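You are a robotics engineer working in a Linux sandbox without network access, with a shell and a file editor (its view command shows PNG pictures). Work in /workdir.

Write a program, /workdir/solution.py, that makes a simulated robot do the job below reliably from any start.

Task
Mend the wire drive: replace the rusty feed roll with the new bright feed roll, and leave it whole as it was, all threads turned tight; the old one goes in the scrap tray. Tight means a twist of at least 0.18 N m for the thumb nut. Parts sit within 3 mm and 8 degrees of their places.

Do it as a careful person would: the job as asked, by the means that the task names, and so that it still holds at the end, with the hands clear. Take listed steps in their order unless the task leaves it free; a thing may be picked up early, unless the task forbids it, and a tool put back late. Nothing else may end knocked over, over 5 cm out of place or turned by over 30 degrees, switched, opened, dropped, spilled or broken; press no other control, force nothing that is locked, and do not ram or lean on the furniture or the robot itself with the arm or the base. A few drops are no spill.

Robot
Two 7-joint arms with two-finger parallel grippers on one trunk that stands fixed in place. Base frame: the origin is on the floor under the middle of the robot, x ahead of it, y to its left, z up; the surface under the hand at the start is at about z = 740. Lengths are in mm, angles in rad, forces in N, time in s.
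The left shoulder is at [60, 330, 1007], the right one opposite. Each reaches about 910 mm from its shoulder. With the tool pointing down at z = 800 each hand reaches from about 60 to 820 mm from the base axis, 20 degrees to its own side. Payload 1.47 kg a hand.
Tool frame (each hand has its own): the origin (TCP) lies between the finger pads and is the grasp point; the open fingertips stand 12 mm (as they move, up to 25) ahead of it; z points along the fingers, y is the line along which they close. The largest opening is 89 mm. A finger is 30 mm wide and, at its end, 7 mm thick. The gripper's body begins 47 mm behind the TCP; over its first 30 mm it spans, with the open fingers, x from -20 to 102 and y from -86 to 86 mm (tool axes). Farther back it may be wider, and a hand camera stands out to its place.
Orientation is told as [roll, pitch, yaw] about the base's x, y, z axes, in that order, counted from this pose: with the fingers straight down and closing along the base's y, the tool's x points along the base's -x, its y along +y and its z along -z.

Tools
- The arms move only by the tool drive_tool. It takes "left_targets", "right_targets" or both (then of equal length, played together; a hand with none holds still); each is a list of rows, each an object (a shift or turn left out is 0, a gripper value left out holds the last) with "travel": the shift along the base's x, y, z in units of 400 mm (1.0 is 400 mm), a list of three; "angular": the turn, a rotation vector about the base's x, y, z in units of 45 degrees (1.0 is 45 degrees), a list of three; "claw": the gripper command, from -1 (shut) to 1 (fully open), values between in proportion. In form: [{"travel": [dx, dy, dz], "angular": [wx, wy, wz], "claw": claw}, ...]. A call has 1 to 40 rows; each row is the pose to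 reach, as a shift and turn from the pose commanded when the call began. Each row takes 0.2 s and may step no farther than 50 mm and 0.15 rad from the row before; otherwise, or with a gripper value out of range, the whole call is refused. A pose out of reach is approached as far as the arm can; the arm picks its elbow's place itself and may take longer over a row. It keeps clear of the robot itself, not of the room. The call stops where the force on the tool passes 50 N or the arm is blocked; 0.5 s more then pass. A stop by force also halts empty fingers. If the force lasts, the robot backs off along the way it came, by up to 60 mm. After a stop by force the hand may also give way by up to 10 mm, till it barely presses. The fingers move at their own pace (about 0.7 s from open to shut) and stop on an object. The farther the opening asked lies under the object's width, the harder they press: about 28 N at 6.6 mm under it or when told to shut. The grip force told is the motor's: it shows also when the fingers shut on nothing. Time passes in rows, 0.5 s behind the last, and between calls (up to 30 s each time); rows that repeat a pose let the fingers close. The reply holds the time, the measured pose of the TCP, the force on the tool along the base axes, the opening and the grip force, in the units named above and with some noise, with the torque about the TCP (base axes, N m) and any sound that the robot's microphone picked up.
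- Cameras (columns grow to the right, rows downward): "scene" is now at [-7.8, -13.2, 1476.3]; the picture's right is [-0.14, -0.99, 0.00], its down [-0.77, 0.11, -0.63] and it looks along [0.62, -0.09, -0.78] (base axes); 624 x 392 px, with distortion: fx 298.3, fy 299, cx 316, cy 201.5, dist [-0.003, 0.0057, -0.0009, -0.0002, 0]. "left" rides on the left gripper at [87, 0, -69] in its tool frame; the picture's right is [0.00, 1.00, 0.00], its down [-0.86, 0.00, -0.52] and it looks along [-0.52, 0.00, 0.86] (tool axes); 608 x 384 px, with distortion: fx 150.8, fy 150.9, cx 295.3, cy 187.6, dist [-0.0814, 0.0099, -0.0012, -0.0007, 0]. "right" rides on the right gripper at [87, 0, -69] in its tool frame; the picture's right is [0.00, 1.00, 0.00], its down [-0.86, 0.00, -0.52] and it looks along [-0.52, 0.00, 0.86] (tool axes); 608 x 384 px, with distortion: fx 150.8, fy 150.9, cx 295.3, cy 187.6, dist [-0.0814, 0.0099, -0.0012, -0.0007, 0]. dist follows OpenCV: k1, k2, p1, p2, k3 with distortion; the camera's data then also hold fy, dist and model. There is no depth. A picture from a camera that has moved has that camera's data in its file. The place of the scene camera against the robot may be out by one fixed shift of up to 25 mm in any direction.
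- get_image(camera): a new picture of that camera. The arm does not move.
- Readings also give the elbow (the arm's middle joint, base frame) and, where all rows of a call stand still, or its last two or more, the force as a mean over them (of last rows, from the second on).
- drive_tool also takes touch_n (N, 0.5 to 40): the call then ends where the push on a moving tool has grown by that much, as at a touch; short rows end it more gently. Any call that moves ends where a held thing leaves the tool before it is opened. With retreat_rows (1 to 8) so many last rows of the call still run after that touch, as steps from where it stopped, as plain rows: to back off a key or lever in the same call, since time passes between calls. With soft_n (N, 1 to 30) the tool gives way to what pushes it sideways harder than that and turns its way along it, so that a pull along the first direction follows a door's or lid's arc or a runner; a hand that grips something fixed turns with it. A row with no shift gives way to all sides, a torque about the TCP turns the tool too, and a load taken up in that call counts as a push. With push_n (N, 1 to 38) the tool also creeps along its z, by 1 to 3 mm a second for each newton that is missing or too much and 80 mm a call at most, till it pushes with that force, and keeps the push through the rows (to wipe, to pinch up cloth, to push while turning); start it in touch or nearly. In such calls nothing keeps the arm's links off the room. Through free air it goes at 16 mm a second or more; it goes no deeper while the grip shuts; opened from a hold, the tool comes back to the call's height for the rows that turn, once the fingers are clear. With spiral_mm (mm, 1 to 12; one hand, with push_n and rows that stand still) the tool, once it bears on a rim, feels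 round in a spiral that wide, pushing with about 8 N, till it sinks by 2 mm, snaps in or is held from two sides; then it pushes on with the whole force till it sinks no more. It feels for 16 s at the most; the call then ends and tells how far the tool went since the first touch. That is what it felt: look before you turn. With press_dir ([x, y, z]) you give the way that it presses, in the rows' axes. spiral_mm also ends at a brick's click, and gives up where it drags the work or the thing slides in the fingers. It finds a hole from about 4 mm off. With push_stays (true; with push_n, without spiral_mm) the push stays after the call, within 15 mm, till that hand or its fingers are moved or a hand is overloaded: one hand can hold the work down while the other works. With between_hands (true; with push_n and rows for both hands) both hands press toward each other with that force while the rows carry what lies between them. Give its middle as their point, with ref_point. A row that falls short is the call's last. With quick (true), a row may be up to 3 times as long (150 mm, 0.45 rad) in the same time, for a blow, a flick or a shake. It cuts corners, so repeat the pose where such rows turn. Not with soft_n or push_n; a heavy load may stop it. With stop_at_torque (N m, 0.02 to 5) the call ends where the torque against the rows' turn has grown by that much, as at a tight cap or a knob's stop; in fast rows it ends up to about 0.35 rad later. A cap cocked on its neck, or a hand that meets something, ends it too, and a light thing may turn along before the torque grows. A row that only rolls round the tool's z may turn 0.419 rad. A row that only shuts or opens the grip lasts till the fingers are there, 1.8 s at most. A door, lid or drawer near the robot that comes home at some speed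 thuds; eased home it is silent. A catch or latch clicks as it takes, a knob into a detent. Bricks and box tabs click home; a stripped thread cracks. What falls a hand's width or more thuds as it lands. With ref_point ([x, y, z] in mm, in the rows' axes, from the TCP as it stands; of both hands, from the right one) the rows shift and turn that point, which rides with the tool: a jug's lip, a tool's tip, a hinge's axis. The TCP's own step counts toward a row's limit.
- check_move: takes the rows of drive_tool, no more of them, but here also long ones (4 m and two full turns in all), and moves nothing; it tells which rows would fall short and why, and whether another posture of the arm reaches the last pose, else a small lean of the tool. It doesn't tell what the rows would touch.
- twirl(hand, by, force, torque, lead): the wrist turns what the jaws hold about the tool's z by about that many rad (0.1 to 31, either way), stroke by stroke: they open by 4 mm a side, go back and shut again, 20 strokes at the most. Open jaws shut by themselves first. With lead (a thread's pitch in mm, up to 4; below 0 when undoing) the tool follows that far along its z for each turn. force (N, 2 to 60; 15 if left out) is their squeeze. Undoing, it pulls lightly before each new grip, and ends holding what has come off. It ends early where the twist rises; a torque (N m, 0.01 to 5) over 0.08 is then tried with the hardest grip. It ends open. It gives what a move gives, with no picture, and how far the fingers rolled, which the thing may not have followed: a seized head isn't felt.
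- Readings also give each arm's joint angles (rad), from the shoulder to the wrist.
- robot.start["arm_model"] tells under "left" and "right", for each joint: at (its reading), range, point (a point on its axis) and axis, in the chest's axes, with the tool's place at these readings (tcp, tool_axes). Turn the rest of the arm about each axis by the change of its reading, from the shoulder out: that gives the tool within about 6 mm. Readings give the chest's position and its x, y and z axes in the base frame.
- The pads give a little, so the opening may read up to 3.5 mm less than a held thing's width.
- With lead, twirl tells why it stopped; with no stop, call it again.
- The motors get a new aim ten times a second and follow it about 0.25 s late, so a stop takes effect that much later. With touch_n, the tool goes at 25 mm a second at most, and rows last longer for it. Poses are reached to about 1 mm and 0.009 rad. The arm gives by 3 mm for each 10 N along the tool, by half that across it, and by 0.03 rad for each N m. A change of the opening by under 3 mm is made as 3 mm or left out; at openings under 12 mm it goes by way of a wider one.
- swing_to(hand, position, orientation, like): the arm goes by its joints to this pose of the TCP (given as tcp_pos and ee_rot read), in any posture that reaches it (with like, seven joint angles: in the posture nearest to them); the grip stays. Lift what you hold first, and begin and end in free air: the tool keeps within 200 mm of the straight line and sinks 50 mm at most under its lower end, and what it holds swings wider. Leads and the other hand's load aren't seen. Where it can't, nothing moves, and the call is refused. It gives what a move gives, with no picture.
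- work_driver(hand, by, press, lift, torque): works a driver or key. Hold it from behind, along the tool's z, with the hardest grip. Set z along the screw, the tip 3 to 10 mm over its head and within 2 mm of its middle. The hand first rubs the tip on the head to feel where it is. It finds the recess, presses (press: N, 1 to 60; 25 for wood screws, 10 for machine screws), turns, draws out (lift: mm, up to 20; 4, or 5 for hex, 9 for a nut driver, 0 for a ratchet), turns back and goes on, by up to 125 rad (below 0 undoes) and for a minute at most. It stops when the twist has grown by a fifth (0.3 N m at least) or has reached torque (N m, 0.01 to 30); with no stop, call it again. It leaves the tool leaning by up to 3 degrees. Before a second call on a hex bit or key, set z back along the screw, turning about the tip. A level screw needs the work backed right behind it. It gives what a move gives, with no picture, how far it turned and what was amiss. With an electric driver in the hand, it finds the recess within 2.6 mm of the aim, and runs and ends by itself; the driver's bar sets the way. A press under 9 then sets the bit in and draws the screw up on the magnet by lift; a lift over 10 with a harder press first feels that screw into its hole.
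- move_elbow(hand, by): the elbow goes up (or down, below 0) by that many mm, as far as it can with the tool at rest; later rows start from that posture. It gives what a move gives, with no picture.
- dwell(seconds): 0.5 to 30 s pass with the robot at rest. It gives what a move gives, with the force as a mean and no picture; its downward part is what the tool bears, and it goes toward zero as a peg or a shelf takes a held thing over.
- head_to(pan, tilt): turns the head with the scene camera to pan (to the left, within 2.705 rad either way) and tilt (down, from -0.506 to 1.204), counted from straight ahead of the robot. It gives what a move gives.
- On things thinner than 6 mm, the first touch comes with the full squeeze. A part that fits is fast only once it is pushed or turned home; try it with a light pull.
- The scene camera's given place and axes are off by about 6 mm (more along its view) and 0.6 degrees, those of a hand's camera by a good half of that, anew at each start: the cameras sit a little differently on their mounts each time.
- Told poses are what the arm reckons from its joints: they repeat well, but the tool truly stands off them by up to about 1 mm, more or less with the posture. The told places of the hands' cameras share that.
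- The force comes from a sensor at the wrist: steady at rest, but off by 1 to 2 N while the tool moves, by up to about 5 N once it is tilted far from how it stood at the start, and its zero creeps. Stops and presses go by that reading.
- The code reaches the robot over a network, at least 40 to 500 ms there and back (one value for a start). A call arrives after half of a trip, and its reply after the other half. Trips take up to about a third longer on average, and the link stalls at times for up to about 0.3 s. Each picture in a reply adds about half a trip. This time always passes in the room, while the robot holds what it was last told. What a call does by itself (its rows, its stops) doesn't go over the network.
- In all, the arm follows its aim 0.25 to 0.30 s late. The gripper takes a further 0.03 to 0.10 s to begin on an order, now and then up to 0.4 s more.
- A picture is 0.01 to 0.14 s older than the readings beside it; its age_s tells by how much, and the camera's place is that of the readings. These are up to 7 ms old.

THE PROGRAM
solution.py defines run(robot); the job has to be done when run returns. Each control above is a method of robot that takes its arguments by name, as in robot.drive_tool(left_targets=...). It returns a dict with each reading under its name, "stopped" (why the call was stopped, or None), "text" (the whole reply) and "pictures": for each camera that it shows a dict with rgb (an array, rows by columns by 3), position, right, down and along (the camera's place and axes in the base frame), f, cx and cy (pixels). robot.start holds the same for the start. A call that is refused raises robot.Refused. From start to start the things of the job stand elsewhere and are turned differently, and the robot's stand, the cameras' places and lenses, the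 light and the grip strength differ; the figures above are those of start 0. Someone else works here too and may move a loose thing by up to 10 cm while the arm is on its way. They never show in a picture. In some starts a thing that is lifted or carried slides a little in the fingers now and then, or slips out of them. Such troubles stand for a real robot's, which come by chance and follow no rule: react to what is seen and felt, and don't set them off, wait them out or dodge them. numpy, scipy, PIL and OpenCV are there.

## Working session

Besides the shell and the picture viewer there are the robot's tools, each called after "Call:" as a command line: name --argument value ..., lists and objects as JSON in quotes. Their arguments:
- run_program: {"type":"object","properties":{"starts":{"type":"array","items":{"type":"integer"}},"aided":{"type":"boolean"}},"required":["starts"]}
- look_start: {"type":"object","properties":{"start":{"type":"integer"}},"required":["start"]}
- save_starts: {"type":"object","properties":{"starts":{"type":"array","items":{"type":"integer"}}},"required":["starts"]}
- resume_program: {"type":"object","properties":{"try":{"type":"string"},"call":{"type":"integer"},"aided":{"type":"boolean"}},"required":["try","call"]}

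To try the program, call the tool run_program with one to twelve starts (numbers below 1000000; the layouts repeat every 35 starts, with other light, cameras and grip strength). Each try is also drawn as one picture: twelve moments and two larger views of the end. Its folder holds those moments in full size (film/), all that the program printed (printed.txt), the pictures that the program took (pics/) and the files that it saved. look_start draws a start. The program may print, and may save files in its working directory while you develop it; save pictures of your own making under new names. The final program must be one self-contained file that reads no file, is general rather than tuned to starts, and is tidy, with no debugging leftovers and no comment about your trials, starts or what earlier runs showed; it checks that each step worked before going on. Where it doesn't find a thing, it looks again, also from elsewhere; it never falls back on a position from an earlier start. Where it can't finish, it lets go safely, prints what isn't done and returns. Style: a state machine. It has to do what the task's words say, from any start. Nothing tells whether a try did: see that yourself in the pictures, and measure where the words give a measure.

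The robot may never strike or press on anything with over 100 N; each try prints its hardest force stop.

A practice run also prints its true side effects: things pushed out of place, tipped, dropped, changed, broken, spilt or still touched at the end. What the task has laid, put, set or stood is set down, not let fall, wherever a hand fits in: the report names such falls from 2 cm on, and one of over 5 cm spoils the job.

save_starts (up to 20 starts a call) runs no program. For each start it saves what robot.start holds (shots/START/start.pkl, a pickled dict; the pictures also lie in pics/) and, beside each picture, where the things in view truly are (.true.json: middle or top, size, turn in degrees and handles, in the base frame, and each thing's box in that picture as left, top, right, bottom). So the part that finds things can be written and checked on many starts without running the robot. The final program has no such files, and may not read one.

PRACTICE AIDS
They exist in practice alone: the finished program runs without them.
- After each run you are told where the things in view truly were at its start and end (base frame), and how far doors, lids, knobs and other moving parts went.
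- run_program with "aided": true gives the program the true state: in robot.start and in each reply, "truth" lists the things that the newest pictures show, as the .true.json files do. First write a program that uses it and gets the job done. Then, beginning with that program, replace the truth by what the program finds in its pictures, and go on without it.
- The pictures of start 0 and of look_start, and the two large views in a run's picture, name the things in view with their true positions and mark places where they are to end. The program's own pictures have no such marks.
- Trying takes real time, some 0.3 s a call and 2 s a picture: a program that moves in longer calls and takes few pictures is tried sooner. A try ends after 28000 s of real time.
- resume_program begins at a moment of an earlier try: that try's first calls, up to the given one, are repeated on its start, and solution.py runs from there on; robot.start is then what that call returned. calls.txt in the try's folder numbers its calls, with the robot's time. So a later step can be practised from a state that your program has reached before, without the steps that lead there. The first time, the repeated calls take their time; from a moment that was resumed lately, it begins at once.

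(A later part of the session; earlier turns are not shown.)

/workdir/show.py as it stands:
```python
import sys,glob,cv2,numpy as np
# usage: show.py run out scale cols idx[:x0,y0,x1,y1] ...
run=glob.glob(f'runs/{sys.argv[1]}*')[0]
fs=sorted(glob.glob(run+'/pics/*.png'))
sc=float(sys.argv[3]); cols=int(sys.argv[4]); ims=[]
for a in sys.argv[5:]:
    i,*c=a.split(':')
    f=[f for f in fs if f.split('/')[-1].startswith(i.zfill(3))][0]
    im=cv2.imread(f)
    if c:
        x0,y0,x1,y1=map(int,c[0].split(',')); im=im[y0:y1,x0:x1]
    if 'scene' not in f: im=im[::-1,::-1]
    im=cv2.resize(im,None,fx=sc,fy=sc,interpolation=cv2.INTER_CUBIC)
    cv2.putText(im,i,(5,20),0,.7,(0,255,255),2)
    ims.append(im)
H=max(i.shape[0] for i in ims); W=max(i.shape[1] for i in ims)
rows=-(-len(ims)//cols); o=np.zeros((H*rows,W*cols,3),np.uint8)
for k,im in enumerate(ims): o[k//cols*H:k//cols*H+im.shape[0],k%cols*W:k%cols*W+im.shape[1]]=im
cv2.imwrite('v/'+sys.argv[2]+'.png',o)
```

```bash
cd /workdir; d=$(ls -d runs/* | tail -1); echo $d; cat $d/printed.txt | cut -c1-220 | head -52; ls $d/pics | grep png | tr '\n' ' '
```

```text
runs/005_start0
go left t 1.8 p [419.4, 220.5, 900.3] rot [0.002, 0.0, 0.002] F [-0.2, -0.1, 0.5] T [0.0, -0.02, 0.01] w 88.8 g 0.1  
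go left t 3.2 p [420.9, 219.4, 774.5] rot [0.0, 0.002, 0.002] F [-0.1, -0.3, 0.1] T [0.04, -0.04, 0.0] w 88.8 g 0.1  
grip88.8 left t 4.3 p [420.4, 219.3, 774.9] rot [0.0, -0.002, 0.002] F [-0.3, 0.1, 0.0] T [-0.02, -0.04, 0.0] w 88.8 g 0.1  
go left t 7.8 p [420.9, 220.2, 752.1] rot [0.0, 0.0, -0.007] F [0.2, 0.3, 0.7] T [0.0, 0.02, 0.0] w 88.8 g 0.4 STOP stopped in row 13 (left hand): the force on the tool changed by as much as was asked; the commanded pose
dwell left t 8.8 p [420.8, 220.1, 752.1] rot [0.0, 0.0, -0.007] F [-0.1, 0.0, 0.7] T [-0.03, -0.04, 0.0] w 88.8 g 0.6  
go left t 9.7 p [419.3, 220.3, 772.1] rot [0.0, -0.002, 0.002] F [0.2, 0.4, -0.1] T [-0.06, 0.04, 0.0] w 88.8 g 0.0  
grip70 left t 10.9 p [419.3, 220.2, 772.1] rot [0.0, -0.002, 0.002] F [-0.1, 0.1, -0.1] T [-0.03, -0.01, 0.0] w 70.0 g 0.1  
go left t 13.5 p [419.8, 219.6, 758.8] rot [0.0, -0.002, 0.002] F [0.0, 0.2, 0.9] T [-0.03, 0.0, 0.0] w 70.0 g 0.1 STOP stopped in row 9 (left hand): the force on the tool changed by as much as was asked; the commanded p
dwell left t 14.6 p [419.7, 219.6, 758.8] rot [0.0, -0.002, 0.002] F [0.2, -0.1, 0.6] T [-0.04, 0.01, 0.0] w 70.0 g 0.4  
go left t 15.4 p [420.2, 219.9, 771.3] rot [0.002, 0.007, 0.002] F [-0.1, 0.2, 0.1] T [-0.04, -0.02, 0.0] w 70.0 g 0.0  
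grip55 left t 16.7 p [420.1, 219.9, 771.1] rot [0.002, 0.007, 0.002] F [0.0, 0.3, -0.1] T [-0.06, -0.01, 0.0] w 54.8 g 0.0  
go left t 18.9 p [420.2, 220.2, 762.2] rot [0.002, 0.007, 0.002] F [-0.3, 0.3, 1.1] T [-0.01, -0.02, 0.01] w 54.8 g 0.1 STOP stopped in row 7 (left hand): the force on the tool changed by as much as was asked; the comman
dwell left t 20.0 p [420.2, 220.1, 762.2] rot [0.002, 0.007, 0.002] F [-0.1, 0.2, 0.8] T [-0.02, -0.04, 0.01] w 54.8 g 0.1  
go left t 20.8 p [419.7, 219.8, 771.7] rot [0.0, -0.002, -0.007] F [-0.5, 0.5, 0.1] T [-0.09, -0.07, 0.0] w 54.8 g 0.1  
grip45 left t 22.1 p [419.9, 219.7, 772.1] rot [0.0, -0.002, -0.007] F [-0.1, 0.2, 0.6] T [-0.03, -0.01, -0.01] w 44.9 g 0.1  
go left t 24.1 p [419.8, 220.0, 763.4] rot [0.0, -0.002, -0.007] F [0.0, 0.4, 0.9] T [-0.01, 0.01, 0.0] w 44.9 g 0.1 STOP stopped in row 6 (left hand): the force on the tool changed by as much as was asked; the commanded
dwell left t 25.2 p [419.7, 220.0, 763.4] rot [0.0, -0.002, -0.007] F [0.2, 0.3, 0.3] T [-0.05, 0.01, 0.0] w 44.9 g 0.0  
go left t 26.0 p [420.3, 220.1, 772.3] rot [0.0, -0.002, 0.002] F [-0.1, -0.1, 0.3] T [0.01, 0.0, -0.01] w 44.9 g 0.1  
grip37 left t 27.3 p [420.3, 220.1, 772.3] rot [0.0, -0.002, 0.002] F [-0.3, 0.2, 0.4] T [-0.02, -0.04, -0.01] w 37.0 g 0.0  
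go left t 29.2 p [420.4, 220.5, 764.5] rot [0.0, -0.002, 0.002] F [-0.1, 0.7, 0.6] T [-0.06, -0.04, -0.01] w 37.0 g 0.1 STOP stopped in row 6 (left hand): the force on the tool changed by as much as was asked; the comman
dwell left t 30.3 p [420.3, 220.5, 764.5] rot [0.0, -0.002, 0.002] F [0.1, 0.2, 0.5] T [-0.03, -0.02, 0.0] w 37.0 g 0.1  
go left t 31.1 p [419.8, 219.2, 771.1] rot [0.0, -0.002, 0.002] F [-0.4, 0.5, 0.0] T [-0.08, -0.04, -0.01] w 37.0 g 0.0  
grip30 left t 32.4 p [419.7, 219.1, 772.1] rot [0.0, -0.002, 0.002] F [-0.1, 0.4, 0.3] T [-0.07, -0.01, 0.0] w 30.0 g 0.0  
go left t 34.3 p [420.3, 220.2, 764.9] rot [0.0, -0.002, 0.002] F [0.1, 0.6, 0.9] T [-0.04, 0.02, 0.0] w 30.0 g 0.1 STOP stopped in row 6 (left hand): the force on the tool changed by as much as was asked; the commanded 
dwell left t 35.4 p [420.2, 220.2, 764.9] rot [0.0, -0.002, 0.002] F [0.0, 0.0, 0.4] T [0.0, -0.02, 0.0] w 30.0 g 0.1  
go left t 36.2 p [419.9, 219.9, 771.4] rot [0.0, 0.005, 0.002] F [-0.2, 0.2, 0.0] T [-0.03, -0.03, -0.01] w 30.0 g 0.1  
grip20 left t 37.5 p [420.0, 219.6, 771.6] rot [-0.003, 0.005, 0.0] F [-0.4, 0.0, -0.2] T [-0.01, -0.05, 0.0] w 20.1 g 0.0  
go left t 39.3 p [420.1, 219.2, 765.2] rot [-0.003, 0.005, 0.0] F [-0.5, 0.0, 0.9] T [0.0, -0.01, -0.01] w 20.1 g 0.1 STOP stopped in row 6 (left hand): the force on the tool changed by as much as was asked; the commande
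dwell left t 40.4 p [420.1, 219.2, 765.3] rot [-0.003, 0.005, 0.0] F [0.1, 0.1, 0.7] T [-0.01, 0.03, -0.01] w 20.1 g 0.0  
go left t 41.2 p [419.4, 220.9, 771.9] rot [-0.004, -0.003, 0.0] F [-0.5, -0.1, 0.1] T [0.0, -0.07, 0.0] w 20.1 g 0.0  
grip10 left t 42.5 p [419.3, 220.8, 771.8] rot [-0.004, -0.003, 0.0] F [-0.4, -0.2, 0.0] T [0.02, -0.07, 0.0] w 9.9 g 0.2  
go left t 44.4 p [419.7, 220.3, 765.2] rot [-0.004, -0.003, 0.0] F [-0.6, 0.0, 0.7] T [0.0, -0.06, 0.0] w 9.9 g 0.1 STOP stopped in row 6 (left hand): the force on the tool changed by as much as was asked; the commanded 
dwell left t 45.5 p [419.7, 220.4, 765.2] rot [-0.004, -0.003, 0.0] F [-0.6, 0.2, 0.6] T [-0.06, -0.05, 0.0] w 9.9 g 0.0  
go left t 46.3 p [419.9, 219.9, 771.9] rot [0.005, 0.002, 0.0] F [0.0, -0.1, 0.8] T [0.03, -0.01, 0.0] w 9.9 g 0.0  
grip0 left t 47.5 p [419.8, 219.9, 771.9] rot [0.005, 0.003, 0.0] F [-0.5, 0.3, 0.5] T [-0.05, -0.07, 0.0] w 0.0 g 22.7  
go left t 49.5 p [420.2, 219.5, 764.6] rot [0.005, 0.002, 0.0] F [-0.6, 0.4, 1.5] T [-0.02, -0.02, 0.0] w 0.0 g 22.9 STOP stopped in row 6 (left hand): the force on the tool changed by as much as was asked; the commanded
dwell left t 50.6 p [420.3, 219.5, 764.6] rot [0.005, 0.002, 0.0] F [-0.6, 0.4, 0.7] T [-0.07, -0.07, 0.0] w 0.0 g 22.8  
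go left t 51.7 p [419.7, 220.5, 771.2] rot [0.002, -0.002, 0.0] F [0.2, 0.4, 0.4] T [-0.06, 0.03, 0.0] w 0.0 g 22.4  
grip60 left t 53.1 p [419.7, 220.1, 771.3] rot [0.002, -0.002, 0.0] F [0.3, 0.2, 0.5] T [-0.02, 0.04, 0.0] w 60.4 g 0.1  
go left t 55.0 p [500.0, 150.1, 951.2] rot [0.002, -0.002, 0.0] F [-0.1, 0.2, 0.1] T [-0.04, 0.02, -0.01] w 60.4 g 0.1  
go left t 56.4 p [609.8, 49.7, 929.2] rot [-0.007, 0.002, 0.002] F [0.2, 0.1, 0.7] T [-0.04, 0.03, 0.0] w 60.4 g 0.1  
go left t 58.5 p [610.9, 50.7, 896.8] rot [0.002, 0.0, 0.002] F [-0.4, -0.1, 0.0] T [0.01, -0.06, 0.0] w 60.4 g 0.1  
grip0 left t 60.2 p [610.6, 50.1, 896.7] rot [0.0, 0.0, 0.002] F [0.1, -0.2, 0.5] T [-0.03, 0.01, 0.01] w 32.0 g 27.9  
go left t 61.9 p [610.3, 50.3, 905.0] rot [0.0, -0.002, 0.002] F [0.3, 0.0, -0.5] T [-0.02, 0.01, -0.03] w 32.0 g 27.6  
go left t 64.3 p [609.4, 49.9, 940.6] rot [0.0, 0.0, -0.007] F [0.0, 0.2, 0.0] T [-0.05, 0.02, 0.0] w 32.0 g 27.8  
   T finger guard [609.0, 50.0, 909.0] [192.0, 64.0, 50.0] -90.0 0 [884.0, 934.0]
go left t 66.9 p [420.2, 260.1, 939.5] rot [0.003, 0.002, 0.0] F [-0.2, -0.5, -0.7] T [0.05, -0.03, -0.01] w 32.0 g 28.0  
go left t 68.5 p [420.1, 260.6, 810.1] rot [0.002, 0.0, 0.002] F [0.1, 0.1, -0.3] T [-0.04, 0.04, -0.01] w 32.0 g 27.7  
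go left t 71.1 p [419.5, 259.2, 796.6] rot [0.002, 0.002, 0.0] F [-0.7, 0.5, 0.0] T [-0.09, -0.05, -0.03] w 32.0 g 27.7 STOP stopped in row 9 (left hand): the force on the tool changed by as much as was asked; the comman
   T finger guard [419.0, 259.0, 765.0] [192.0, 64.0, 50.0] -90.0 0 [740.0, 790.0]
grip50 left t 73.1 p [419.5, 259.2, 796.6] rot [0.002, 0.0, 0.0] F [-0.5, 0.2, 0.3] T [-0.02, -0.05, -0.01] w 50.2 g 0.0  
   T finger guard [419.0, 259.0, 765.0] [192.0, 64.0, 50.0] -90.0 0 [740.0, 790.0]
000_left.png 000_right.png 000_scene.png 004_left.png 010_left.png 016_left.png 022_left.png 028_left.png 034_left.png 040_left.png 046_left.png 052_left.png 061_left.png 063_left.png 066_left.png 068_left.png 070_left.png 073_left.png 075_left.png 077_left.png 080_left.png 082_left.png 086_left.png 088_left.png 090_left.png 
```

```bash
cd /workdir; python3 show.py 005 a 2.2 2 61:150,60,440,290 66:150,60,440,290 82:150,60,440,290 86:150,60,440,290 88:150,60,440,290 90:150,60,440,290
```

```text
(no output)
```

View /workdir/v/a.png

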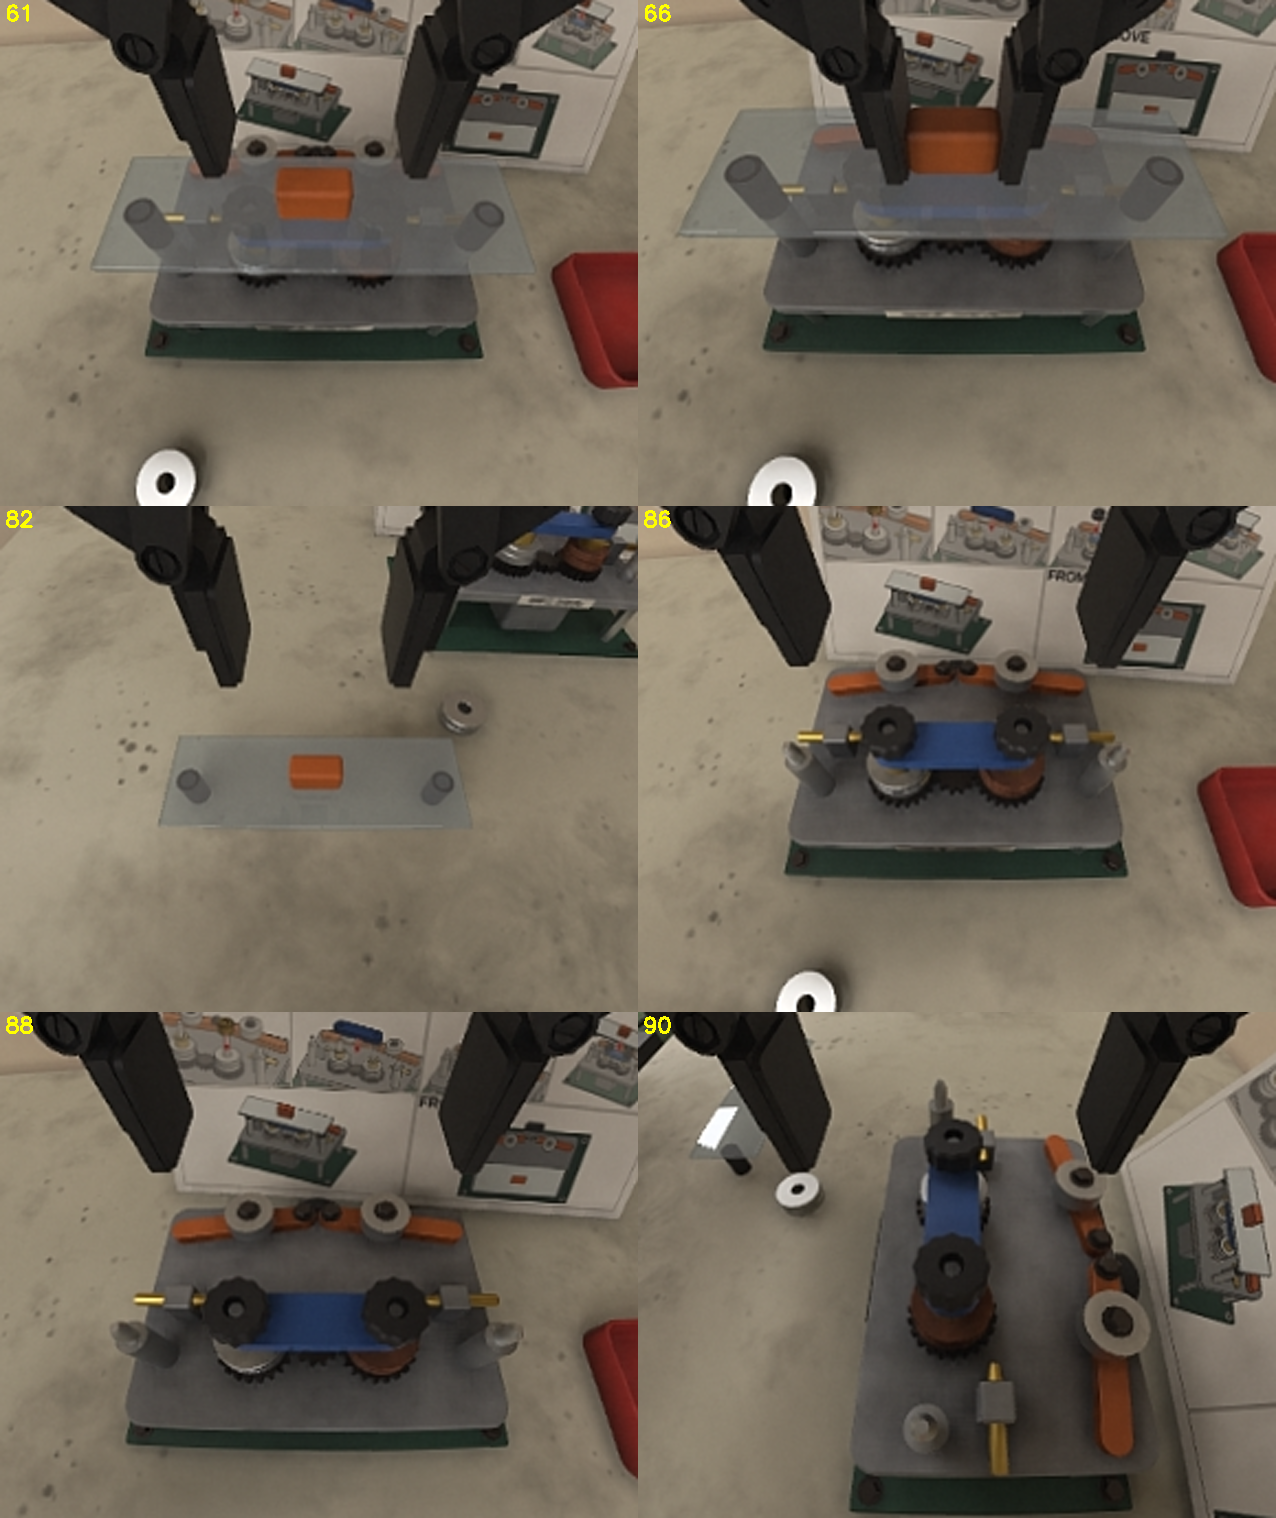

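```bash
cd /workdir; cat > lib.py <<'EOF'
import numpy as np, cv2, pickle
from scipy.spatial.transform import Rotation as Rot
np.set_printoptions(precision=2,suppress=True,linewidth=200)
R0=np.diag([-1.,1,-1])
def rotm(rpy): return Rot.from_euler('xyz',rpy).as_matrix()@R0
def yawm(y): return rotm([0,0,y])
def rpy_of(R): return Rot.from_matrix(R@R0.T).as_euler('xyz')
def claw(w): return float(np.clip(w/88.8*2-1,-1,1))
STD=('clock','left_','right_','chest ','head pan')
class Bot:
    def __init__(s,robot):
        s.r=robot; s.last=robot.start; s.shots=[]; s.cmd={}; s.truth=robot.start.get('truth')
        if 'left_tcp_pos' not in s.last: s.call('dwell',seconds=0.5)
        for h in ('left','right'): s.sync(h)
    def sync(s,h): s.cmd[h]=s.pose(h)
    def pose(s,h):
        return np.array(s.last[h+'_tcp_pos'],float), rotm(s.last[h+'_ee_rot'])
    def call(s,name,**k):
        r=getattr(s.r,name)(**k)
        if 'left_tcp_pos' in r: s.last=r
        if 'truth' in r: s.truth=r['truth']
        s.reply=r
        return r
    def rows(s,h,p,R=None,step=40,astep=0.14,claw=None,hold=0):
        p0,Ra=s.cmd[h]
        d=np.array(p,float)-p0
        w=np.zeros(3) if R is None else Rot.from_matrix(R@Ra.T).as_rotvec()
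        n=int(max(1,np.ceil(np.linalg.norm(d)/step),np.ceil(np.linalg.norm(w)/astep)))
        rows=[dict(travel=list(d*(i+1)/n/400),angular=list(w*(i+1)/n/(np.pi/4))) for i in range(n)]
        rows+= [dict(rows[-1]) for _ in range(hold)]
        if claw is not None:
            for r in rows: r['claw']=claw
        return rows
    def go(s,h,p,R=None,step=40,astep=0.14,claw=None,hold=0,quiet=False,**k):
        r=s.call('drive_tool',**{h+'_targets':s.rows(h,p,R,step,astep,claw,hold)},**k)
        R=s.cmd[h][1] if R is None else R
        if r['stopped'] or 'push_n' in k or 'soft_n' in k: s.sync(h)
        else: s.cmd[h]=(np.array(p,float),R)
        if not quiet or r['stopped']: s.show(h,'go %s'%np.array(p,float))
        return r
    def show(s,h,tag=''):
        r=s.last
        ex=[l for l in r['text'].split('\n') if not l.startswith(STD) and 'joints allow' not in l]
        print(tag,'t',r['clock'],'p',r[h+'_tcp_pos'],r[h+'_ee_rot'],'F',r[h+'_wrist_force'],'T',r[h+'_ft_torque'],'w',r[h+'_width'],'g',r[h+'_grip_force'],' | '.join(ex)[:330])
    def snap(s,cam,name=None):
        r=s.call('get_image',camera=cam)
        s.shots.append(dict(name=name,cam=cam,pic=r['pictures'][cam],truth=r.get('truth'),read={k:v for k,v in s.last.items() if k not in('pictures','truth')}))
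        return r['pictures'][cam]
    def save(s,fn='shots.pkl'):
        pickle.dump(s.shots,open(fn,'wb'))
    def grip(s,h,w,n=1):
        r=s.call('drive_tool',**{h+'_targets':[dict(claw=claw(w))]*n}); s.show(h,'grip%g'%w); return r
    def twirl(s,h,**k):
        r=s.call('twirl',hand=h,**k); s.sync(h); s.show(h,'twirl %s'%k); return r
    def tr(s,*names):
        for o in s.truth:
            if not names or any(n in o['name'] for n in names): print('   T',o['name'],o.get('centre'),o['yaw'],o.get('tilt'),o.get('foot_top_z'))
EOF
cat > solution.py <<'EOF'
import sys; sys.path.insert(0,'/workdir')
from lib import *
def run(robot):
    b=Bot(robot)
    h='left'
    D=yawm(0)
    b.go(h,[610,50,960],D,claw=claw(55))
    b.go(h,[610,50,899],D,touch_n=5)
    b.grip(h,0)
    b.go(h,[610,50,940],D,step=5)
    b.go(h,[400,300,940],D)
    b.go(h,[400,300,810],D)
    b.go(h,[400,300,790],D,step=2,touch_n=3)
    b.grip(h,50)
    b.go(h,[400,300,920],D)
    b.go(h,[618,83,920],D)
    for i in range(3): b.go(h,[618,83,920],D)
    for d in (0.3,0.6,0.9,1.2,1.5): b.go(h,[618+d,83+d,920],D)
    b.go(h,[618,83,874],D,touch_n=5,claw=claw(42))
    b.snap(h)
    b.twirl(h,by=-6.28,lead=-1.5,force=30,torque=0.6)
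    b.snap(h); b.tr('nut')
    b.save()
EOF
```

```text
(no output)
```

Call:
run_program --starts '[0]' --aided true

```text
start 0: the program ran to its end; ended at 55 s after 22 calls; force stops 0; side effects: none; picture: runs/006_start0/film.png
truly, at the start (base frame, mm): bright feed roll middle [618.0, 83.0, 817.0], turned -90.0 degrees; bright feed roll middle [487.0, 140.0, 747.0], turned -28.0 degrees; axle bridge middle [618.0, 50.0, 841.0], turned -90.0 degrees; thumb nut middle [618.0, 83.0, 853.0], turned -90.0 degrees; thumb nut middle [618.0, 17.0, 853.0], turned -90.0 degrees; finger guard middle [610.0, 50.0, 865.0], turned -90.0 degrees; rusty feed roll middle [618.0, 17.0, 817.0], turned -90.0 degrees; scrap top [588.0, -210.0, 744.0], turned -90.0 degrees; scrap tray middle [588.0, -210.0, 755.0], turned -90.0 degrees
truly, at the end (base frame, mm): bright feed roll middle [618.0, 83.0, 817.0], turned -90.0 degrees; brass spacer middle [618.0, 83.0, 830.0], turned -90.0 degrees; bright feed roll middle [487.0, 140.0, 747.0], turned -28.0 degrees; brass spacer middle [618.0, 17.0, 830.0], turned -90.0 degrees; axle bridge middle [618.0, 50.0, 841.0], turned -90.0 degrees; thumb nut middle [618.0, 83.0, 854.0], turned -90.0 degrees; thumb nut middle [618.0, 17.0, 853.0], turned -90.0 degrees; finger guard middle [400.0, 300.0, 765.0], turned -90.0 degrees; rusty feed roll middle [618.0, 17.0, 817.0], turned -90.0 degrees; scrap top [588.0, -210.0, 744.0], turned -90.0 degrees; leaflet middle [853.0, -32.0, 873.0], turned -94.0 degrees; scrap tray middle [588.0, -210.0, 755.0], turned -90.0 degrees
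0] w 32.0 g 27.6 
go [610.  50. 940.] t 9.5 p [609.9, 49.7, 940.4] [0.002, 0.0, 0.0] F [-0.5, 0.2, -0.9] T [-0.04, -0.07, 0.0] w 32.0 g 28.5 heard: pop
go [400. 300. 940.] t 12.1 p [399.4, 299.7, 939.9] [0.002, 0.0, 0.0] F [0.0, 0.4, -0.6] T [-0.06, 0.01, -0.01] w 32.0 g 27.9 
go [400. 300. 810.] t 13.6 p [399.8, 299.9, 809.6] [0.002, 0.0, 0.0] F [-0.1, 0.0, -0.8] T [-0.01, -0.01, 0.0] w 32.0 g 27.4 
go [400. 300. 790.] t 15.7 p [400.1, 299.3, 798.9] [0.002, 0.0, 0.0] F [0.1, 0.1, 0.0] T [-0.03, 0.01, 0.01] w 32.0 g 28.0 stopped in row 8 (left hand): the force on the tool changed by as much as was asked; the commanded pose now lies on the row's line, as far along as the tool got
grip50 t 17.0 p [400.2, 299.3, 798.9] [0.002, 0.0, 0.0] F [0.1, 0.2, 0.0] T [-0.03, 0.01, 0.0] w 50.2 g 0.1 
go [400. 300. 920.] t 18.4 p [399.9, 300.6, 920.1] [0.002, -0.003, 0.0] F [-0.1, 0.3, 0.0] T [-0.06, -0.01, 0.0] w 50.2 g 0.1 
go [618.  83. 920.] t 20.6 p [617.9, 83.0, 920.4] [-0.003, 0.004, 0.0] F [-0.1, 0.7, 0.8] T [-0.1, -0.01, 0.0] w 50.2 g 0.1 
go [618.  83. 920.] t 21.5 p [617.4, 83.3, 920.1] [-0.004, 0.0, 0.0] F [-0.2, 0.1, 0.4] T [-0.01, -0.01, 0.0] w 50.2 g 0.0 
go [618.  83. 920.] t 22.3 p [617.4, 83.3, 920.0] [-0.004, 0.0, 0.0] F [-0.2, 0.4, 0.3] T [-0.06, -0.03, -0.01] w 50.2 g 0.0 
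go [618.  83. 920.] t 23.2 p [617.4, 83.3, 920.0] [-0.004, 0.0, 0.0] F [-0.1, 0.2, 0.2] T [-0.03, -0.01, -0.01] w 50.2 g 0.0 
go [618.3  83.3 920. ] t 24.0 p [617.4, 83.3, 920.0] [-0.004, 0.0, 0.0] F [0.0, 0.1, 0.4] T [-0.02, 0.0, 0.0] w 50.2 g 0.0 
go [618.6  83.6 920. ] t 24.9 p [618.8, 84.5, 920.1] [-0.004, 0.0, 0.0] F [-0.1, 0.4, -0.1] T [-0.06, -0.01, 0.0] w 50.2 g 0.1 
go [618.9  83.9 920. ] t 25.7 p [618.8, 84.4, 920.1] [-0.004, 0.0, 0.0] F [-0.2, 0.1, 0.2] T [-0.02, -0.01, 0.0] w 50.2 g 0.1 
go [619.2  84.2 920. ] t 26.5 p [618.8, 84.4, 920.1] [-0.004, 0.0, 0.0] F [-0.1, 0.2, 0.3] T [-0.03, 0.0, 0.0] w 50.2 g 0.0 
go [619.5  84.5 920. ] t 27.4 p [619.7, 85.4, 920.0] [-0.004, 0.0, 0.0] F [0.0, 0.4, 0.0] T [-0.06, 0.02, 0.0] w 50.2 g 0.0 
go [618.  83. 874.] t 29.9 p [617.5, 83.1, 874.6] [-0.004, 0.0, 0.0] F [-0.9, 0.0, 0.7] T [-0.01, -0.12, 0.0] w 41.9 g 0.0 
twirl {'by': -6.28, 'lead': -1.5, 'force': 30, 'torque': 0.6} t 55.1 p [617.4, 82.8, 874.5] [0.002, 0.0, 3.136] F [-0.1, 0.3, 0.1] T [-0.05, -0.01, -0.01] w 41.2 g 0.1 fingers rolled: -6.283 | strokes: 3
   T thumb nut [618.0, 83.0, 854.0] -90.0 0 [847.0, 862.0]
   T thumb nut [618.0, 17.0, 853.0] -90.0 0 [845.0, 860.0]
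```

```bash
cd /workdir; d=$(ls -d runs/* | tail -1); echo $d; cat $d/printed.txt | cut -c1-150 | head -12; tail -3 $d/calls.txt
```

```text
runs/006_start0
go [610.  50. 960.] t 2.2 p [609.7, 49.4, 961.0] [0.0, 0.002, 0.0] F [-0.4, 0.0, -0.2] T [-0.02, -0.05, 0.01] w 54.8 g 0.2 
go [610.  50. 899.] t 5.3 p [610.0, 49.6, 898.9] [0.0, 0.0, 0.0] F [-0.1, 0.2, 0.4] T [-0.03, 0.0, 0.01] w 54.8 g 0.1 
grip0 t 7.1 p [610.0, 49.8, 899.2] [0.002, 0.0, 0.0] F [0.2, 0.2, 0.5] T [0.0, 0.03, 0.0] w 32.0 g 27.6 
go [610.  50. 940.] t 9.5 p [609.9, 49.7, 940.4] [0.002, 0.0, 0.0] F [-0.5, 0.2, -0.9] T [-0.04, -0.07, 0.0] w 32.0 g 28.5 heard: pop
go [400. 300. 940.] t 12.1 p [399.4, 299.7, 939.9] [0.002, 0.0, 0.0] F [0.0, 0.4, -0.6] T [-0.06, 0.01, -0.01] w 32.0 g 27.9 
go [400. 300. 810.] t 13.6 p [399.8, 299.9, 809.6] [0.002, 0.0, 0.0] F [-0.1, 0.0, -0.8] T [-0.01, -0.01, 0.0] w 32.0 g 27.4 
go [400. 300. 790.] t 15.7 p [400.1, 299.3, 798.9] [0.002, 0.0, 0.0] F [0.1, 0.1, 0.0] T [-0.03, 0.01, 0.01] w 32.0 g 28.0 stopped in row 8 (left hand
grip50 t 17.0 p [400.2, 299.3, 798.9] [0.002, 0.0, 0.0] F [0.1, 0.2, 0.0] T [-0.03, 0.01, 0.0] w 50.2 g 0.1 
go [400. 300. 920.] t 18.4 p [399.9, 300.6, 920.1] [0.002, -0.003, 0.0] F [-0.1, 0.3, 0.0] T [-0.06, -0.01, 0.0] w 50.2 g 0.1 
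go [618.  83. 920.] t 20.6 p [617.9, 83.0, 920.4] [-0.003, 0.004, 0.0] F [-0.1, 0.7, 0.8] T [-0.1, -0.01, 0.0] w 50.2 g 0.1 
go [618.  83. 920.] t 21.5 p [617.4, 83.3, 920.1] [-0.004, 0.0, 0.0] F [-0.2, 0.1, 0.4] T [-0.01, -0.01, 0.0] w 50.2 g 0.0 
go [618.  83. 920.] t 22.3 p [617.4, 83.3, 920.0] [-0.004, 0.0, 0.0] F [-0.2, 0.4, 0.3] T [-0.06, -0.03, -0.01] w 50.2 g 0.0 
20 30.0 s get_image
21 55.1 s twirl
22 55.2 s get_image
```

```bash
cd /workdir; cat > solution.py <<'EOF'
import sys; sys.path.insert(0,'/workdir')
from lib import *
def run(robot):
    b=Bot(robot)
    h='left'
    for i in range(3):
        r=b.twirl(h,by=-25,lead=-1.5,force=30)
        print(b.last["left_joint angles"])
        b.snap(h); b.tr('nut')
        if r['left_grip_force']>5: break
    p,R=b.pose(h)
    b.go(h,p+[0,0,30],step=5); b.snap(h); b.tr('nut')
    b.save()
EOF
```

```text
(no output)
```

Call:
resume_program --try "runs/006_start0" --call 21 --aided true

```text
start 0: the program ran to its end; ended at 218 s after 8 calls; force stops 0; side effects: wd nut0 is still touched; picture: runs/007_start0/film.png
truly, at the start (base frame, mm): bright feed roll middle [618.0, 83.0, 817.0], turned -90.0 degrees; bright feed roll middle [487.0, 140.0, 747.0], turned -28.0 degrees; axle bridge middle [618.0, 50.0, 841.0], turned -90.0 degrees; thumb nut middle [618.0, 83.0, 853.0], turned -90.0 degrees; thumb nut middle [618.0, 17.0, 853.0], turned -90.0 degrees; finger guard middle [610.0, 50.0, 865.0], turned -90.0 degrees; rusty feed roll middle [618.0, 17.0, 817.0], turned -90.0 degrees; scrap top [588.0, -210.0, 744.0], turned -90.0 degrees; scrap tray middle [588.0, -210.0, 755.0], turned -90.0 degrees
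truly, at the end (base frame, mm): bright feed roll middle [618.0, 83.0, 817.0], turned -90.0 degrees; brass spacer middle [618.0, 83.0, 830.0], turned -90.0 degrees; bright feed roll middle [487.0, 140.0, 747.0], turned -28.0 degrees; axle bridge middle [618.0, 50.0, 841.0], turned -90.0 degrees; thumb nut middle [618.0, 83.0, 896.0], turned 20.0 degrees; thumb nut middle [618.0, 17.0, 853.0], turned -90.0 degrees; finger guard middle [400.0, 300.0, 765.0], turned -90.0 degrees; rusty feed roll middle [618.0, 17.0, 817.0], turned -90.0 degrees; scrap top [588.0, -210.0, 744.0], turned -90.0 degrees; leaflet middle [853.0, -32.0, 873.0], turned -94.0 degrees; scrap tray middle [588.0, -210.0, 755.0], turned -90.0 degrees
twirl {'by': -25, 'lead': -1.5, 'force': 30} t 121.0 p [617.5, 83.1, 877.8] [0.014, 0.001, -1.229] F [-0.6, -0.1, 0.4] T [0.01, -0.08, 0.0] w 41.2 g 0.0 fingers rolled: -14.486 | strokes: 6
[2.843, -0.819, -2.124, 1.513, -0.737, 1.218, 2.749]
   T thumb nut [618.0, 83.0, 857.0] 20.0 0 [850.0, 865.0]
   T thumb nut [618.0, 17.0, 853.0] -90.0 0 [845.0, 860.0]
twirl {'by': -25, 'lead': -1.5, 'force': 30} t 198.4 p [617.6, 83.4, 881.4] [0.005, 0.002, -1.216] F [0.0, 0.0, 0.5] T [-0.01, 0.01, 0.0] w 41.2 g 0.1 fingers rolled: -15.708 | strokes: 6
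[2.834, -0.831, -2.101, 1.499, -0.744, 1.241, 2.761]
   T thumb nut [618.0, 83.0, 860.0] -160.0 0 [853.0, 868.0]
   T thumb nut [618.0, 17.0, 853.0] -90.0 0 [845.0, 860.0]
twirl {'by': -25, 'lead': -1.5, 'force': 30} t 216.0 p [617.4, 83.0, 886.9] [0.005, 0.005, -1.222] F [-0.4, 0.0, 0.0] T [-0.02, -0.03, 0.0] w 27.1 g 28.1 fingers rolled: -3.142 | strokes: 2 | stopped: it has come off its thread and is still held
[2.838, -0.826, -2.1, 1.489, -0.738, 1.255, 2.752]
   T thumb nut [618.0, 83.0, 865.0] 20.0 1 [858.0, 873.0]
   T thumb nut [618.0, 17.0, 853.0] -90.0 0 [845.0, 860.0]
go [617.4  83.  916.9] t 218.0 p [617.5, 82.9, 917.3] [0.005, 0.005, -1.222] F [-0.4, 0.3, 0.6] T [-0.05, -0.06, -0.01] w 27.1 g 28.1 
   T thumb nut [618.0, 83.0, 896.0] 20.0 1 [888.0, 903.0]
   T thumb nut [618.0, 17.0, 853.0] -90.0 0 [845.0, 860.0]
```

```bash
cd /workdir; d=$(ls -d runs/* | tail -1); echo $d; tail -8 $d/calls.txt; ls $d/pics | grep png | tr '\n' ' '
```

```text
runs/007_start0
22 121.0 s twirl
23 121.0 s get_image
24 198.4 s twirl
25 198.5 s get_image
26 216.0 s twirl
27 216.1 s get_image
28 218.0 s drive_tool
29 218.1 s get_image
031_left.png 034_left.png 037_left.png 039_left.png 
```

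```bash
cd /workdir; cat >> lib.py <<'EOF'
def roll(b,h,ang,dz=0,astep=0.41,pre=[],post=[],**k):
    """turn about the base z by ang"""
    n=int(np.ceil(abs(ang)/astep))
    rows=[dict(claw=c) for c in pre]
    rows+=[dict(travel=[0,0,dz*(i+1)/n/400],angular=[0,0,ang*(i+1)/n/(np.pi/4)]) for i in range(n)]
    rows+=[dict(rows[-1],claw=c) for c in post]
    r=b.call('drive_tool',**{h+'_targets':rows},**k)
    p,R=b.cmd[h]
    if r['stopped'] or 'push_n' in k: b.sync(h)
    else: b.cmd[h]=(p+[0,0,dz],Rot.from_rotvec([0,0,ang]).as_matrix()@R)
    b.show(h,'roll %.2f j7 %.2f'%(ang,r[h+'_joint angles'][6]))
    return r
def setdown(b,h,xy,z,w,R=None):
    p,_=b.cmd[h]
    b.go(h,[*xy,p[2]],R,quiet=True)
    b.go(h,[*xy,z+10],quiet=True)
    b.go(h,[*xy,z-8],step=2,touch_n=3)
    b.grip(h,w)
    b.go(h,[*xy,z+50],quiet=True); b.snap(h)
    b.go(h,[*xy,920],quiet=True)
EOF
cat > solution.py <<'EOF'
import sys; sys.path.insert(0,'/workdir')
from lib import *
def run(robot):
    b=Bot(robot)
    h='left'
    roll(b,h,-5.06)
    setdown(b,h,[500,300],769,45,yawm(0)); b.tr('nut')
    b.go(h,[618,17,920],claw=claw(40))
    j=b.last['left_joint angles'][6]
    roll(b,h,-2.8-j)
    b.go(h,[618,17,874],touch_n=5)
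    for i in range(7):
        roll(b,h,5.5,5.5/6.283*1.25,pre=[-1])
        b.go(h,b.cmd[h][0]+[0,0,1.5],hold=2)
        F=b.last['left_wrist_force'][2]
        if F>-1.5: break
        b.go(h,b.cmd[h][0]-[0,0,1.5],quiet=True)
        roll(b,h,-5.5,pre=[claw(38)])
    b.snap(h); b.tr('nut')
    b.save()
EOF
```

```text
(no output)
```

Call:
resume_program --try "runs/007_start0" --call 28 --aided true

```text
start 0: the program ran to its end; ended at 253 s after 18 calls; force stops 0; side effects: wd nut1 is still touched; picture: runs/008_start0/film.png
truly, at the start (base frame, mm): bright feed roll middle [618.0, 83.0, 817.0], turned -90.0 degrees; bright feed roll middle [487.0, 140.0, 747.0], turned -28.0 degrees; axle bridge middle [618.0, 50.0, 841.0], turned -90.0 degrees; thumb nut middle [618.0, 83.0, 853.0], turned -90.0 degrees; thumb nut middle [618.0, 17.0, 853.0], turned -90.0 degrees; finger guard middle [610.0, 50.0, 865.0], turned -90.0 degrees; rusty feed roll middle [618.0, 17.0, 817.0], turned -90.0 degrees; scrap top [588.0, -210.0, 744.0], turned -90.0 degrees; scrap tray middle [588.0, -210.0, 755.0], turned -90.0 degrees
truly, at the end (base frame, mm): bright feed roll middle [618.0, 83.0, 817.0], turned -90.0 degrees; bright feed roll middle [487.0, 140.0, 747.0], turned -28.0 degrees; axle bridge middle [618.0, 50.0, 841.0], turned -90.0 degrees; thumb nut middle [500.0, 300.0, 747.0], turned 76.0 degrees; thumb nut middle [618.0, 17.0, 855.0], turned -180.0 degrees; finger guard middle [400.0, 300.0, 765.0], turned -90.0 degrees; rusty feed roll middle [618.0, 17.0, 817.0], turned -90.0 degrees; scrap top [588.0, -210.0, 744.0], turned -90.0 degrees; leaflet middle [853.0, -32.0, 873.0], turned -94.0 degrees; scrap tray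 middle [588.0, -210.0, 755.0], turned -90.0 degrees
roll -5.06 j7 -2.13 t 221.2 p [617.5, 82.5, 917.8] [0.007, 0.002, 0.007] F [-0.1, 0.0, 0.4] T [-0.03, 0.02, 0.01] w 26.7 g 28.1 
go [500. 300. 761.] t 227.0 p [500.0, 300.1, 768.7] [0.0, 0.002, 0.002] F [0.1, 0.4, 0.8] T [-0.06, 0.01, 0.01] w 26.4 g 28.0 stopped in row 7 (left hand): the force on the tool changed by as much as was asked; the commanded pose now lies on the row's line, as far along as the tool got
grip45 t 228.1 p [500.0, 300.1, 768.7] [0.0, 0.002, 0.002] F [0.1, 0.0, 0.7] T [-0.02, 0.03, 0.01] w 44.9 g 0.0 
   T thumb nut [500.0, 300.0, 747.0] 76.0 0 [740.0, 755.0]
   T thumb nut [618.0, 17.0, 853.0] -90.0 0 [845.0, 860.0]
go [618.  17. 920.] t 233.5 p [618.7, 17.8, 919.8] [0.0, 0.002, 0.002] F [-0.4, 0.1, 0.7] T [-0.03, -0.05, 0.01] w 39.6 g 0.0 
roll -0.68 j7 -2.78 t 235.4 p [617.3, 16.8, 920.2] [-0.002, 0.0, -0.672] F [-0.1, 0.2, 0.3] T [-0.04, 0.0, 0.0] w 39.6 g 0.1 
go [618.  17. 874.] t 237.9 p [617.8, 17.2, 873.9] [-0.002, 0.002, -0.672] F [-0.2, 0.3, 0.3] T [-0.05, -0.03, 0.02] w 39.6 g 0.0 
roll 5.50 j7 2.62 t 241.7 p [617.7, 17.4, 875.0] [0.0, 0.0, -1.452] F [-1.3, 0.1, 1.2] T [0.07, -0.22, -0.02] w 26.7 g 27.5 
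go [618.    17.   876.59] t 242.9 p [617.7, 17.4, 875.0] [0.0, 0.0, -1.454] F [0.1, -0.4, -2.1] T [-0.03, -0.06, 0.03] w 26.7 g 28.0 
roll -5.50 j7 -2.77 t 247.7 p [617.5, 17.1, 875.3] [-0.005, 0.002, -0.679] F [0.0, 0.3, 0.2] T [-0.05, 0.02, 0.01] w 38.0 g 0.0 
roll 5.50 j7 2.62 t 251.5 p [617.7, 17.2, 876.2] [-0.003, 0.0, -1.455] F [-0.3, 0.5, 0.5] T [-0.1, -0.03, 0.03] w 27.1 g 28.0 
go [618.    17.   877.69] t 252.8 p [617.7, 17.2, 876.2] [-0.003, 0.0, -1.459] F [0.1, 0.1, -1.4] T [-0.1, -0.04, 0.03] w 27.1 g 27.4 
   T thumb nut [500.0, 300.0, 747.0] 76.0 0 [740.0, 755.0]
   T thumb nut [618.0, 17.0, 855.0] -180.0 0 [848.0, 863.0]
```

```bash
cd /workdir; d=$(ls -d runs/* | tail -1); echo $d; cat $d/printed.txt | cut -c1-170 | head -14; tail -3 $d/calls.txt; ls $d/pics | grep png | tr '\n' ' '
```

```text
runs/008_start0
roll -5.06 j7 -2.13 t 221.2 p [617.5, 82.5, 917.8] [0.007, 0.002, 0.007] F [-0.1, 0.0, 0.4] T [-0.03, 0.02, 0.01] w 26.7 g 28.1 
go [500. 300. 761.] t 227.0 p [500.0, 300.1, 768.7] [0.0, 0.002, 0.002] F [0.1, 0.4, 0.8] T [-0.06, 0.01, 0.01] w 26.4 g 28.0 stopped in row 7 (left hand): the force on t
grip45 t 228.1 p [500.0, 300.1, 768.7] [0.0, 0.002, 0.002] F [0.1, 0.0, 0.7] T [-0.02, 0.03, 0.01] w 44.9 g 0.0 
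   T thumb nut [500.0, 300.0, 747.0] 76.0 0 [740.0, 755.0]
   T thumb nut [618.0, 17.0, 853.0] -90.0 0 [845.0, 860.0]
go [618.  17. 920.] t 233.5 p [618.7, 17.8, 919.8] [0.0, 0.002, 0.002] F [-0.4, 0.1, 0.7] T [-0.03, -0.05, 0.01] w 39.6 g 0.0 
roll -0.68 j7 -2.78 t 235.4 p [617.3, 16.8, 920.2] [-0.002, 0.0, -0.672] F [-0.1, 0.2, 0.3] T [-0.04, 0.0, 0.0] w 39.6 g 0.1 
go [618.  17. 874.] t 237.9 p [617.8, 17.2, 873.9] [-0.002, 0.002, -0.672] F [-0.2, 0.3, 0.3] T [-0.05, -0.03, 0.02] w 39.6 g 0.0 
roll 5.50 j7 2.62 t 241.7 p [617.7, 17.4, 875.0] [0.0, 0.0, -1.452] F [-1.3, 0.1, 1.2] T [0.07, -0.22, -0.02] w 26.7 g 27.5 
go [618.    17.   876.59] t 242.9 p [617.7, 17.4, 875.0] [0.0, 0.0, -1.454] F [0.1, -0.4, -2.1] T [-0.03, -0.06, 0.03] w 26.7 g 28.0 
roll -5.50 j7 -2.77 t 247.7 p [617.5, 17.1, 875.3] [-0.005, 0.002, -0.679] F [0.0, 0.3, 0.2] T [-0.05, 0.02, 0.01] w 38.0 g 0.0 
roll 5.50 j7 2.62 t 251.5 p [617.7, 17.2, 876.2] [-0.003, 0.0, -1.455] F [-0.3, 0.5, 0.5] T [-0.1, -0.03, 0.03] w 27.1 g 28.0 
go [618.    17.   877.69] t 252.8 p [617.7, 17.2, 876.2] [-0.003, 0.0, -1.459] F [0.1, 0.1, -1.4] T [-0.1, -0.04, 0.03] w 27.1 g 27.4 
   T thumb nut [500.0, 300.0, 747.0] 76.0 0 [740.0, 755.0]
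44 251.5 s drive_tool
45 252.8 s drive_tool
46 252.9 s get_image
048_left.png 060_left.png 
```

```bash
cd /workdir; cat >> lib.py <<'EOF'
def row(d=(0,0,0),a=0,c=None):
    r=dict(travel=[float(x)/400 for x in d],angular=[0,0,float(a)/(np.pi/4)])
    if c is not None: r['claw']=c
    return r
def j7(b,h): return b.last[h+'_joint angles'][6]
def unscrew(b,h,first_slow=False):
    for i in range(12):
        if first_slow and i==0:
            b.grip(h,0)
            for k in range(6): roll(b,h,0.03,post=[-1,-1])
            roll(b,h,5.3,1.1)
        else: roll(b,h,5.5,5.5/6.283*1.25,pre=[-1])
        if i>=5:
            b.go(h,b.cmd[h][0]+[0,0,3],hold=2)
            F=b.last[h+'_wrist_force'][2]
            if F>-2: break
            b.go(h,b.cmd[h][0]-[0,0,3],quiet=True)
        roll(b,h,-5.5,pre=[claw(38)])
EOF
cat > solution.py <<'EOF'
import sys; sys.path.insert(0,'/workdir')
from lib import *
def run(robot):
    b=Bot(robot)
    h='left'
    D=yawm(0); Q=yawm(np.pi/2)
    b.go(h,[610,50,940],D,claw=claw(55))
    b.go(h,[610,50,899],D,touch_n=5)
    b.grip(h,0)
    b.go(h,[610,50,940],D,step=5)
    setdown(b,h,[400,300],799,50)
    for k,(y,spot) in enumerate(((83,[500,300]),(17,[560,300]))):
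        b.go(h,[618,y,920],claw=claw(40),quiet=True)
        a=-2.8-j7(b,h); roll(b,h,a)
        b.go(h,[618,y,874],touch_n=5)
        unscrew(b,h,k==0)
        b.go(h,[618,y,920],step=5); b.snap(h); b.tr('nut')
        roll(b,h,-5.5-a)
        setdown(b,h,spot,769,45,D)
    b.go(h,[618,50,920],D,claw=1); b.snap(h)
    b.go(h,[618,50,900],Q,claw=claw(40)); b.snap(h)
    b.go(h,[618,50,860],touch_n=5)
    b.grip(h,0); b.snap(h)
    b.go(h,[618,50,900],step=4); b.snap(h); b.tr('bridge')
    b.go(h,[618,50,920])
    setdown(b,h,[640,300],765,42)
    b.go(h,[618,17,900],Q,claw=claw(36)); b.snap(h)
    b.go(h,[618,17,851],touch_n=5)
    b.grip(h,0); b.snap(h)
    b.go(h,[618,17,900],step=4); b.snap(h); b.tr('spacer')
    b.go(h,[618,17,920])
    setdown(b,h,[500,230],767,40)
    b.go(h,[618,17,900],Q,claw=claw(52)); b.snap(h)
    b.go(h,[618,17,837],touch_n=5)
    b.grip(h,0); b.snap(h)
    b.go(h,[618,17,900],step=4); b.snap(h); b.tr('rusty')
    b.go(h,[618,17,920])
    setdown(b,h,[450,0],767,55)
    b.go(h,[618,17,900],Q,claw=1); b.snap(h)
    b.go(h,[618,17,900],D); b.snap(h)
    b.go(h,[580,17,850],rotm([0,-0.6,0])); b.snap(h)
    b.go(h,[487,140,920],D)
    b.go(h,[487,140,800],Q,claw=claw(55)); b.snap(h)
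    b.go(h,[487,140,767],touch_n=5)
    b.grip(h,0); b.snap(h)
    b.go(h,[487,140,920])
    b.go(h,[618,17,900]); b.snap(h); b.tr('roll')
    b.save()
EOF
```

```text
(no output)
```

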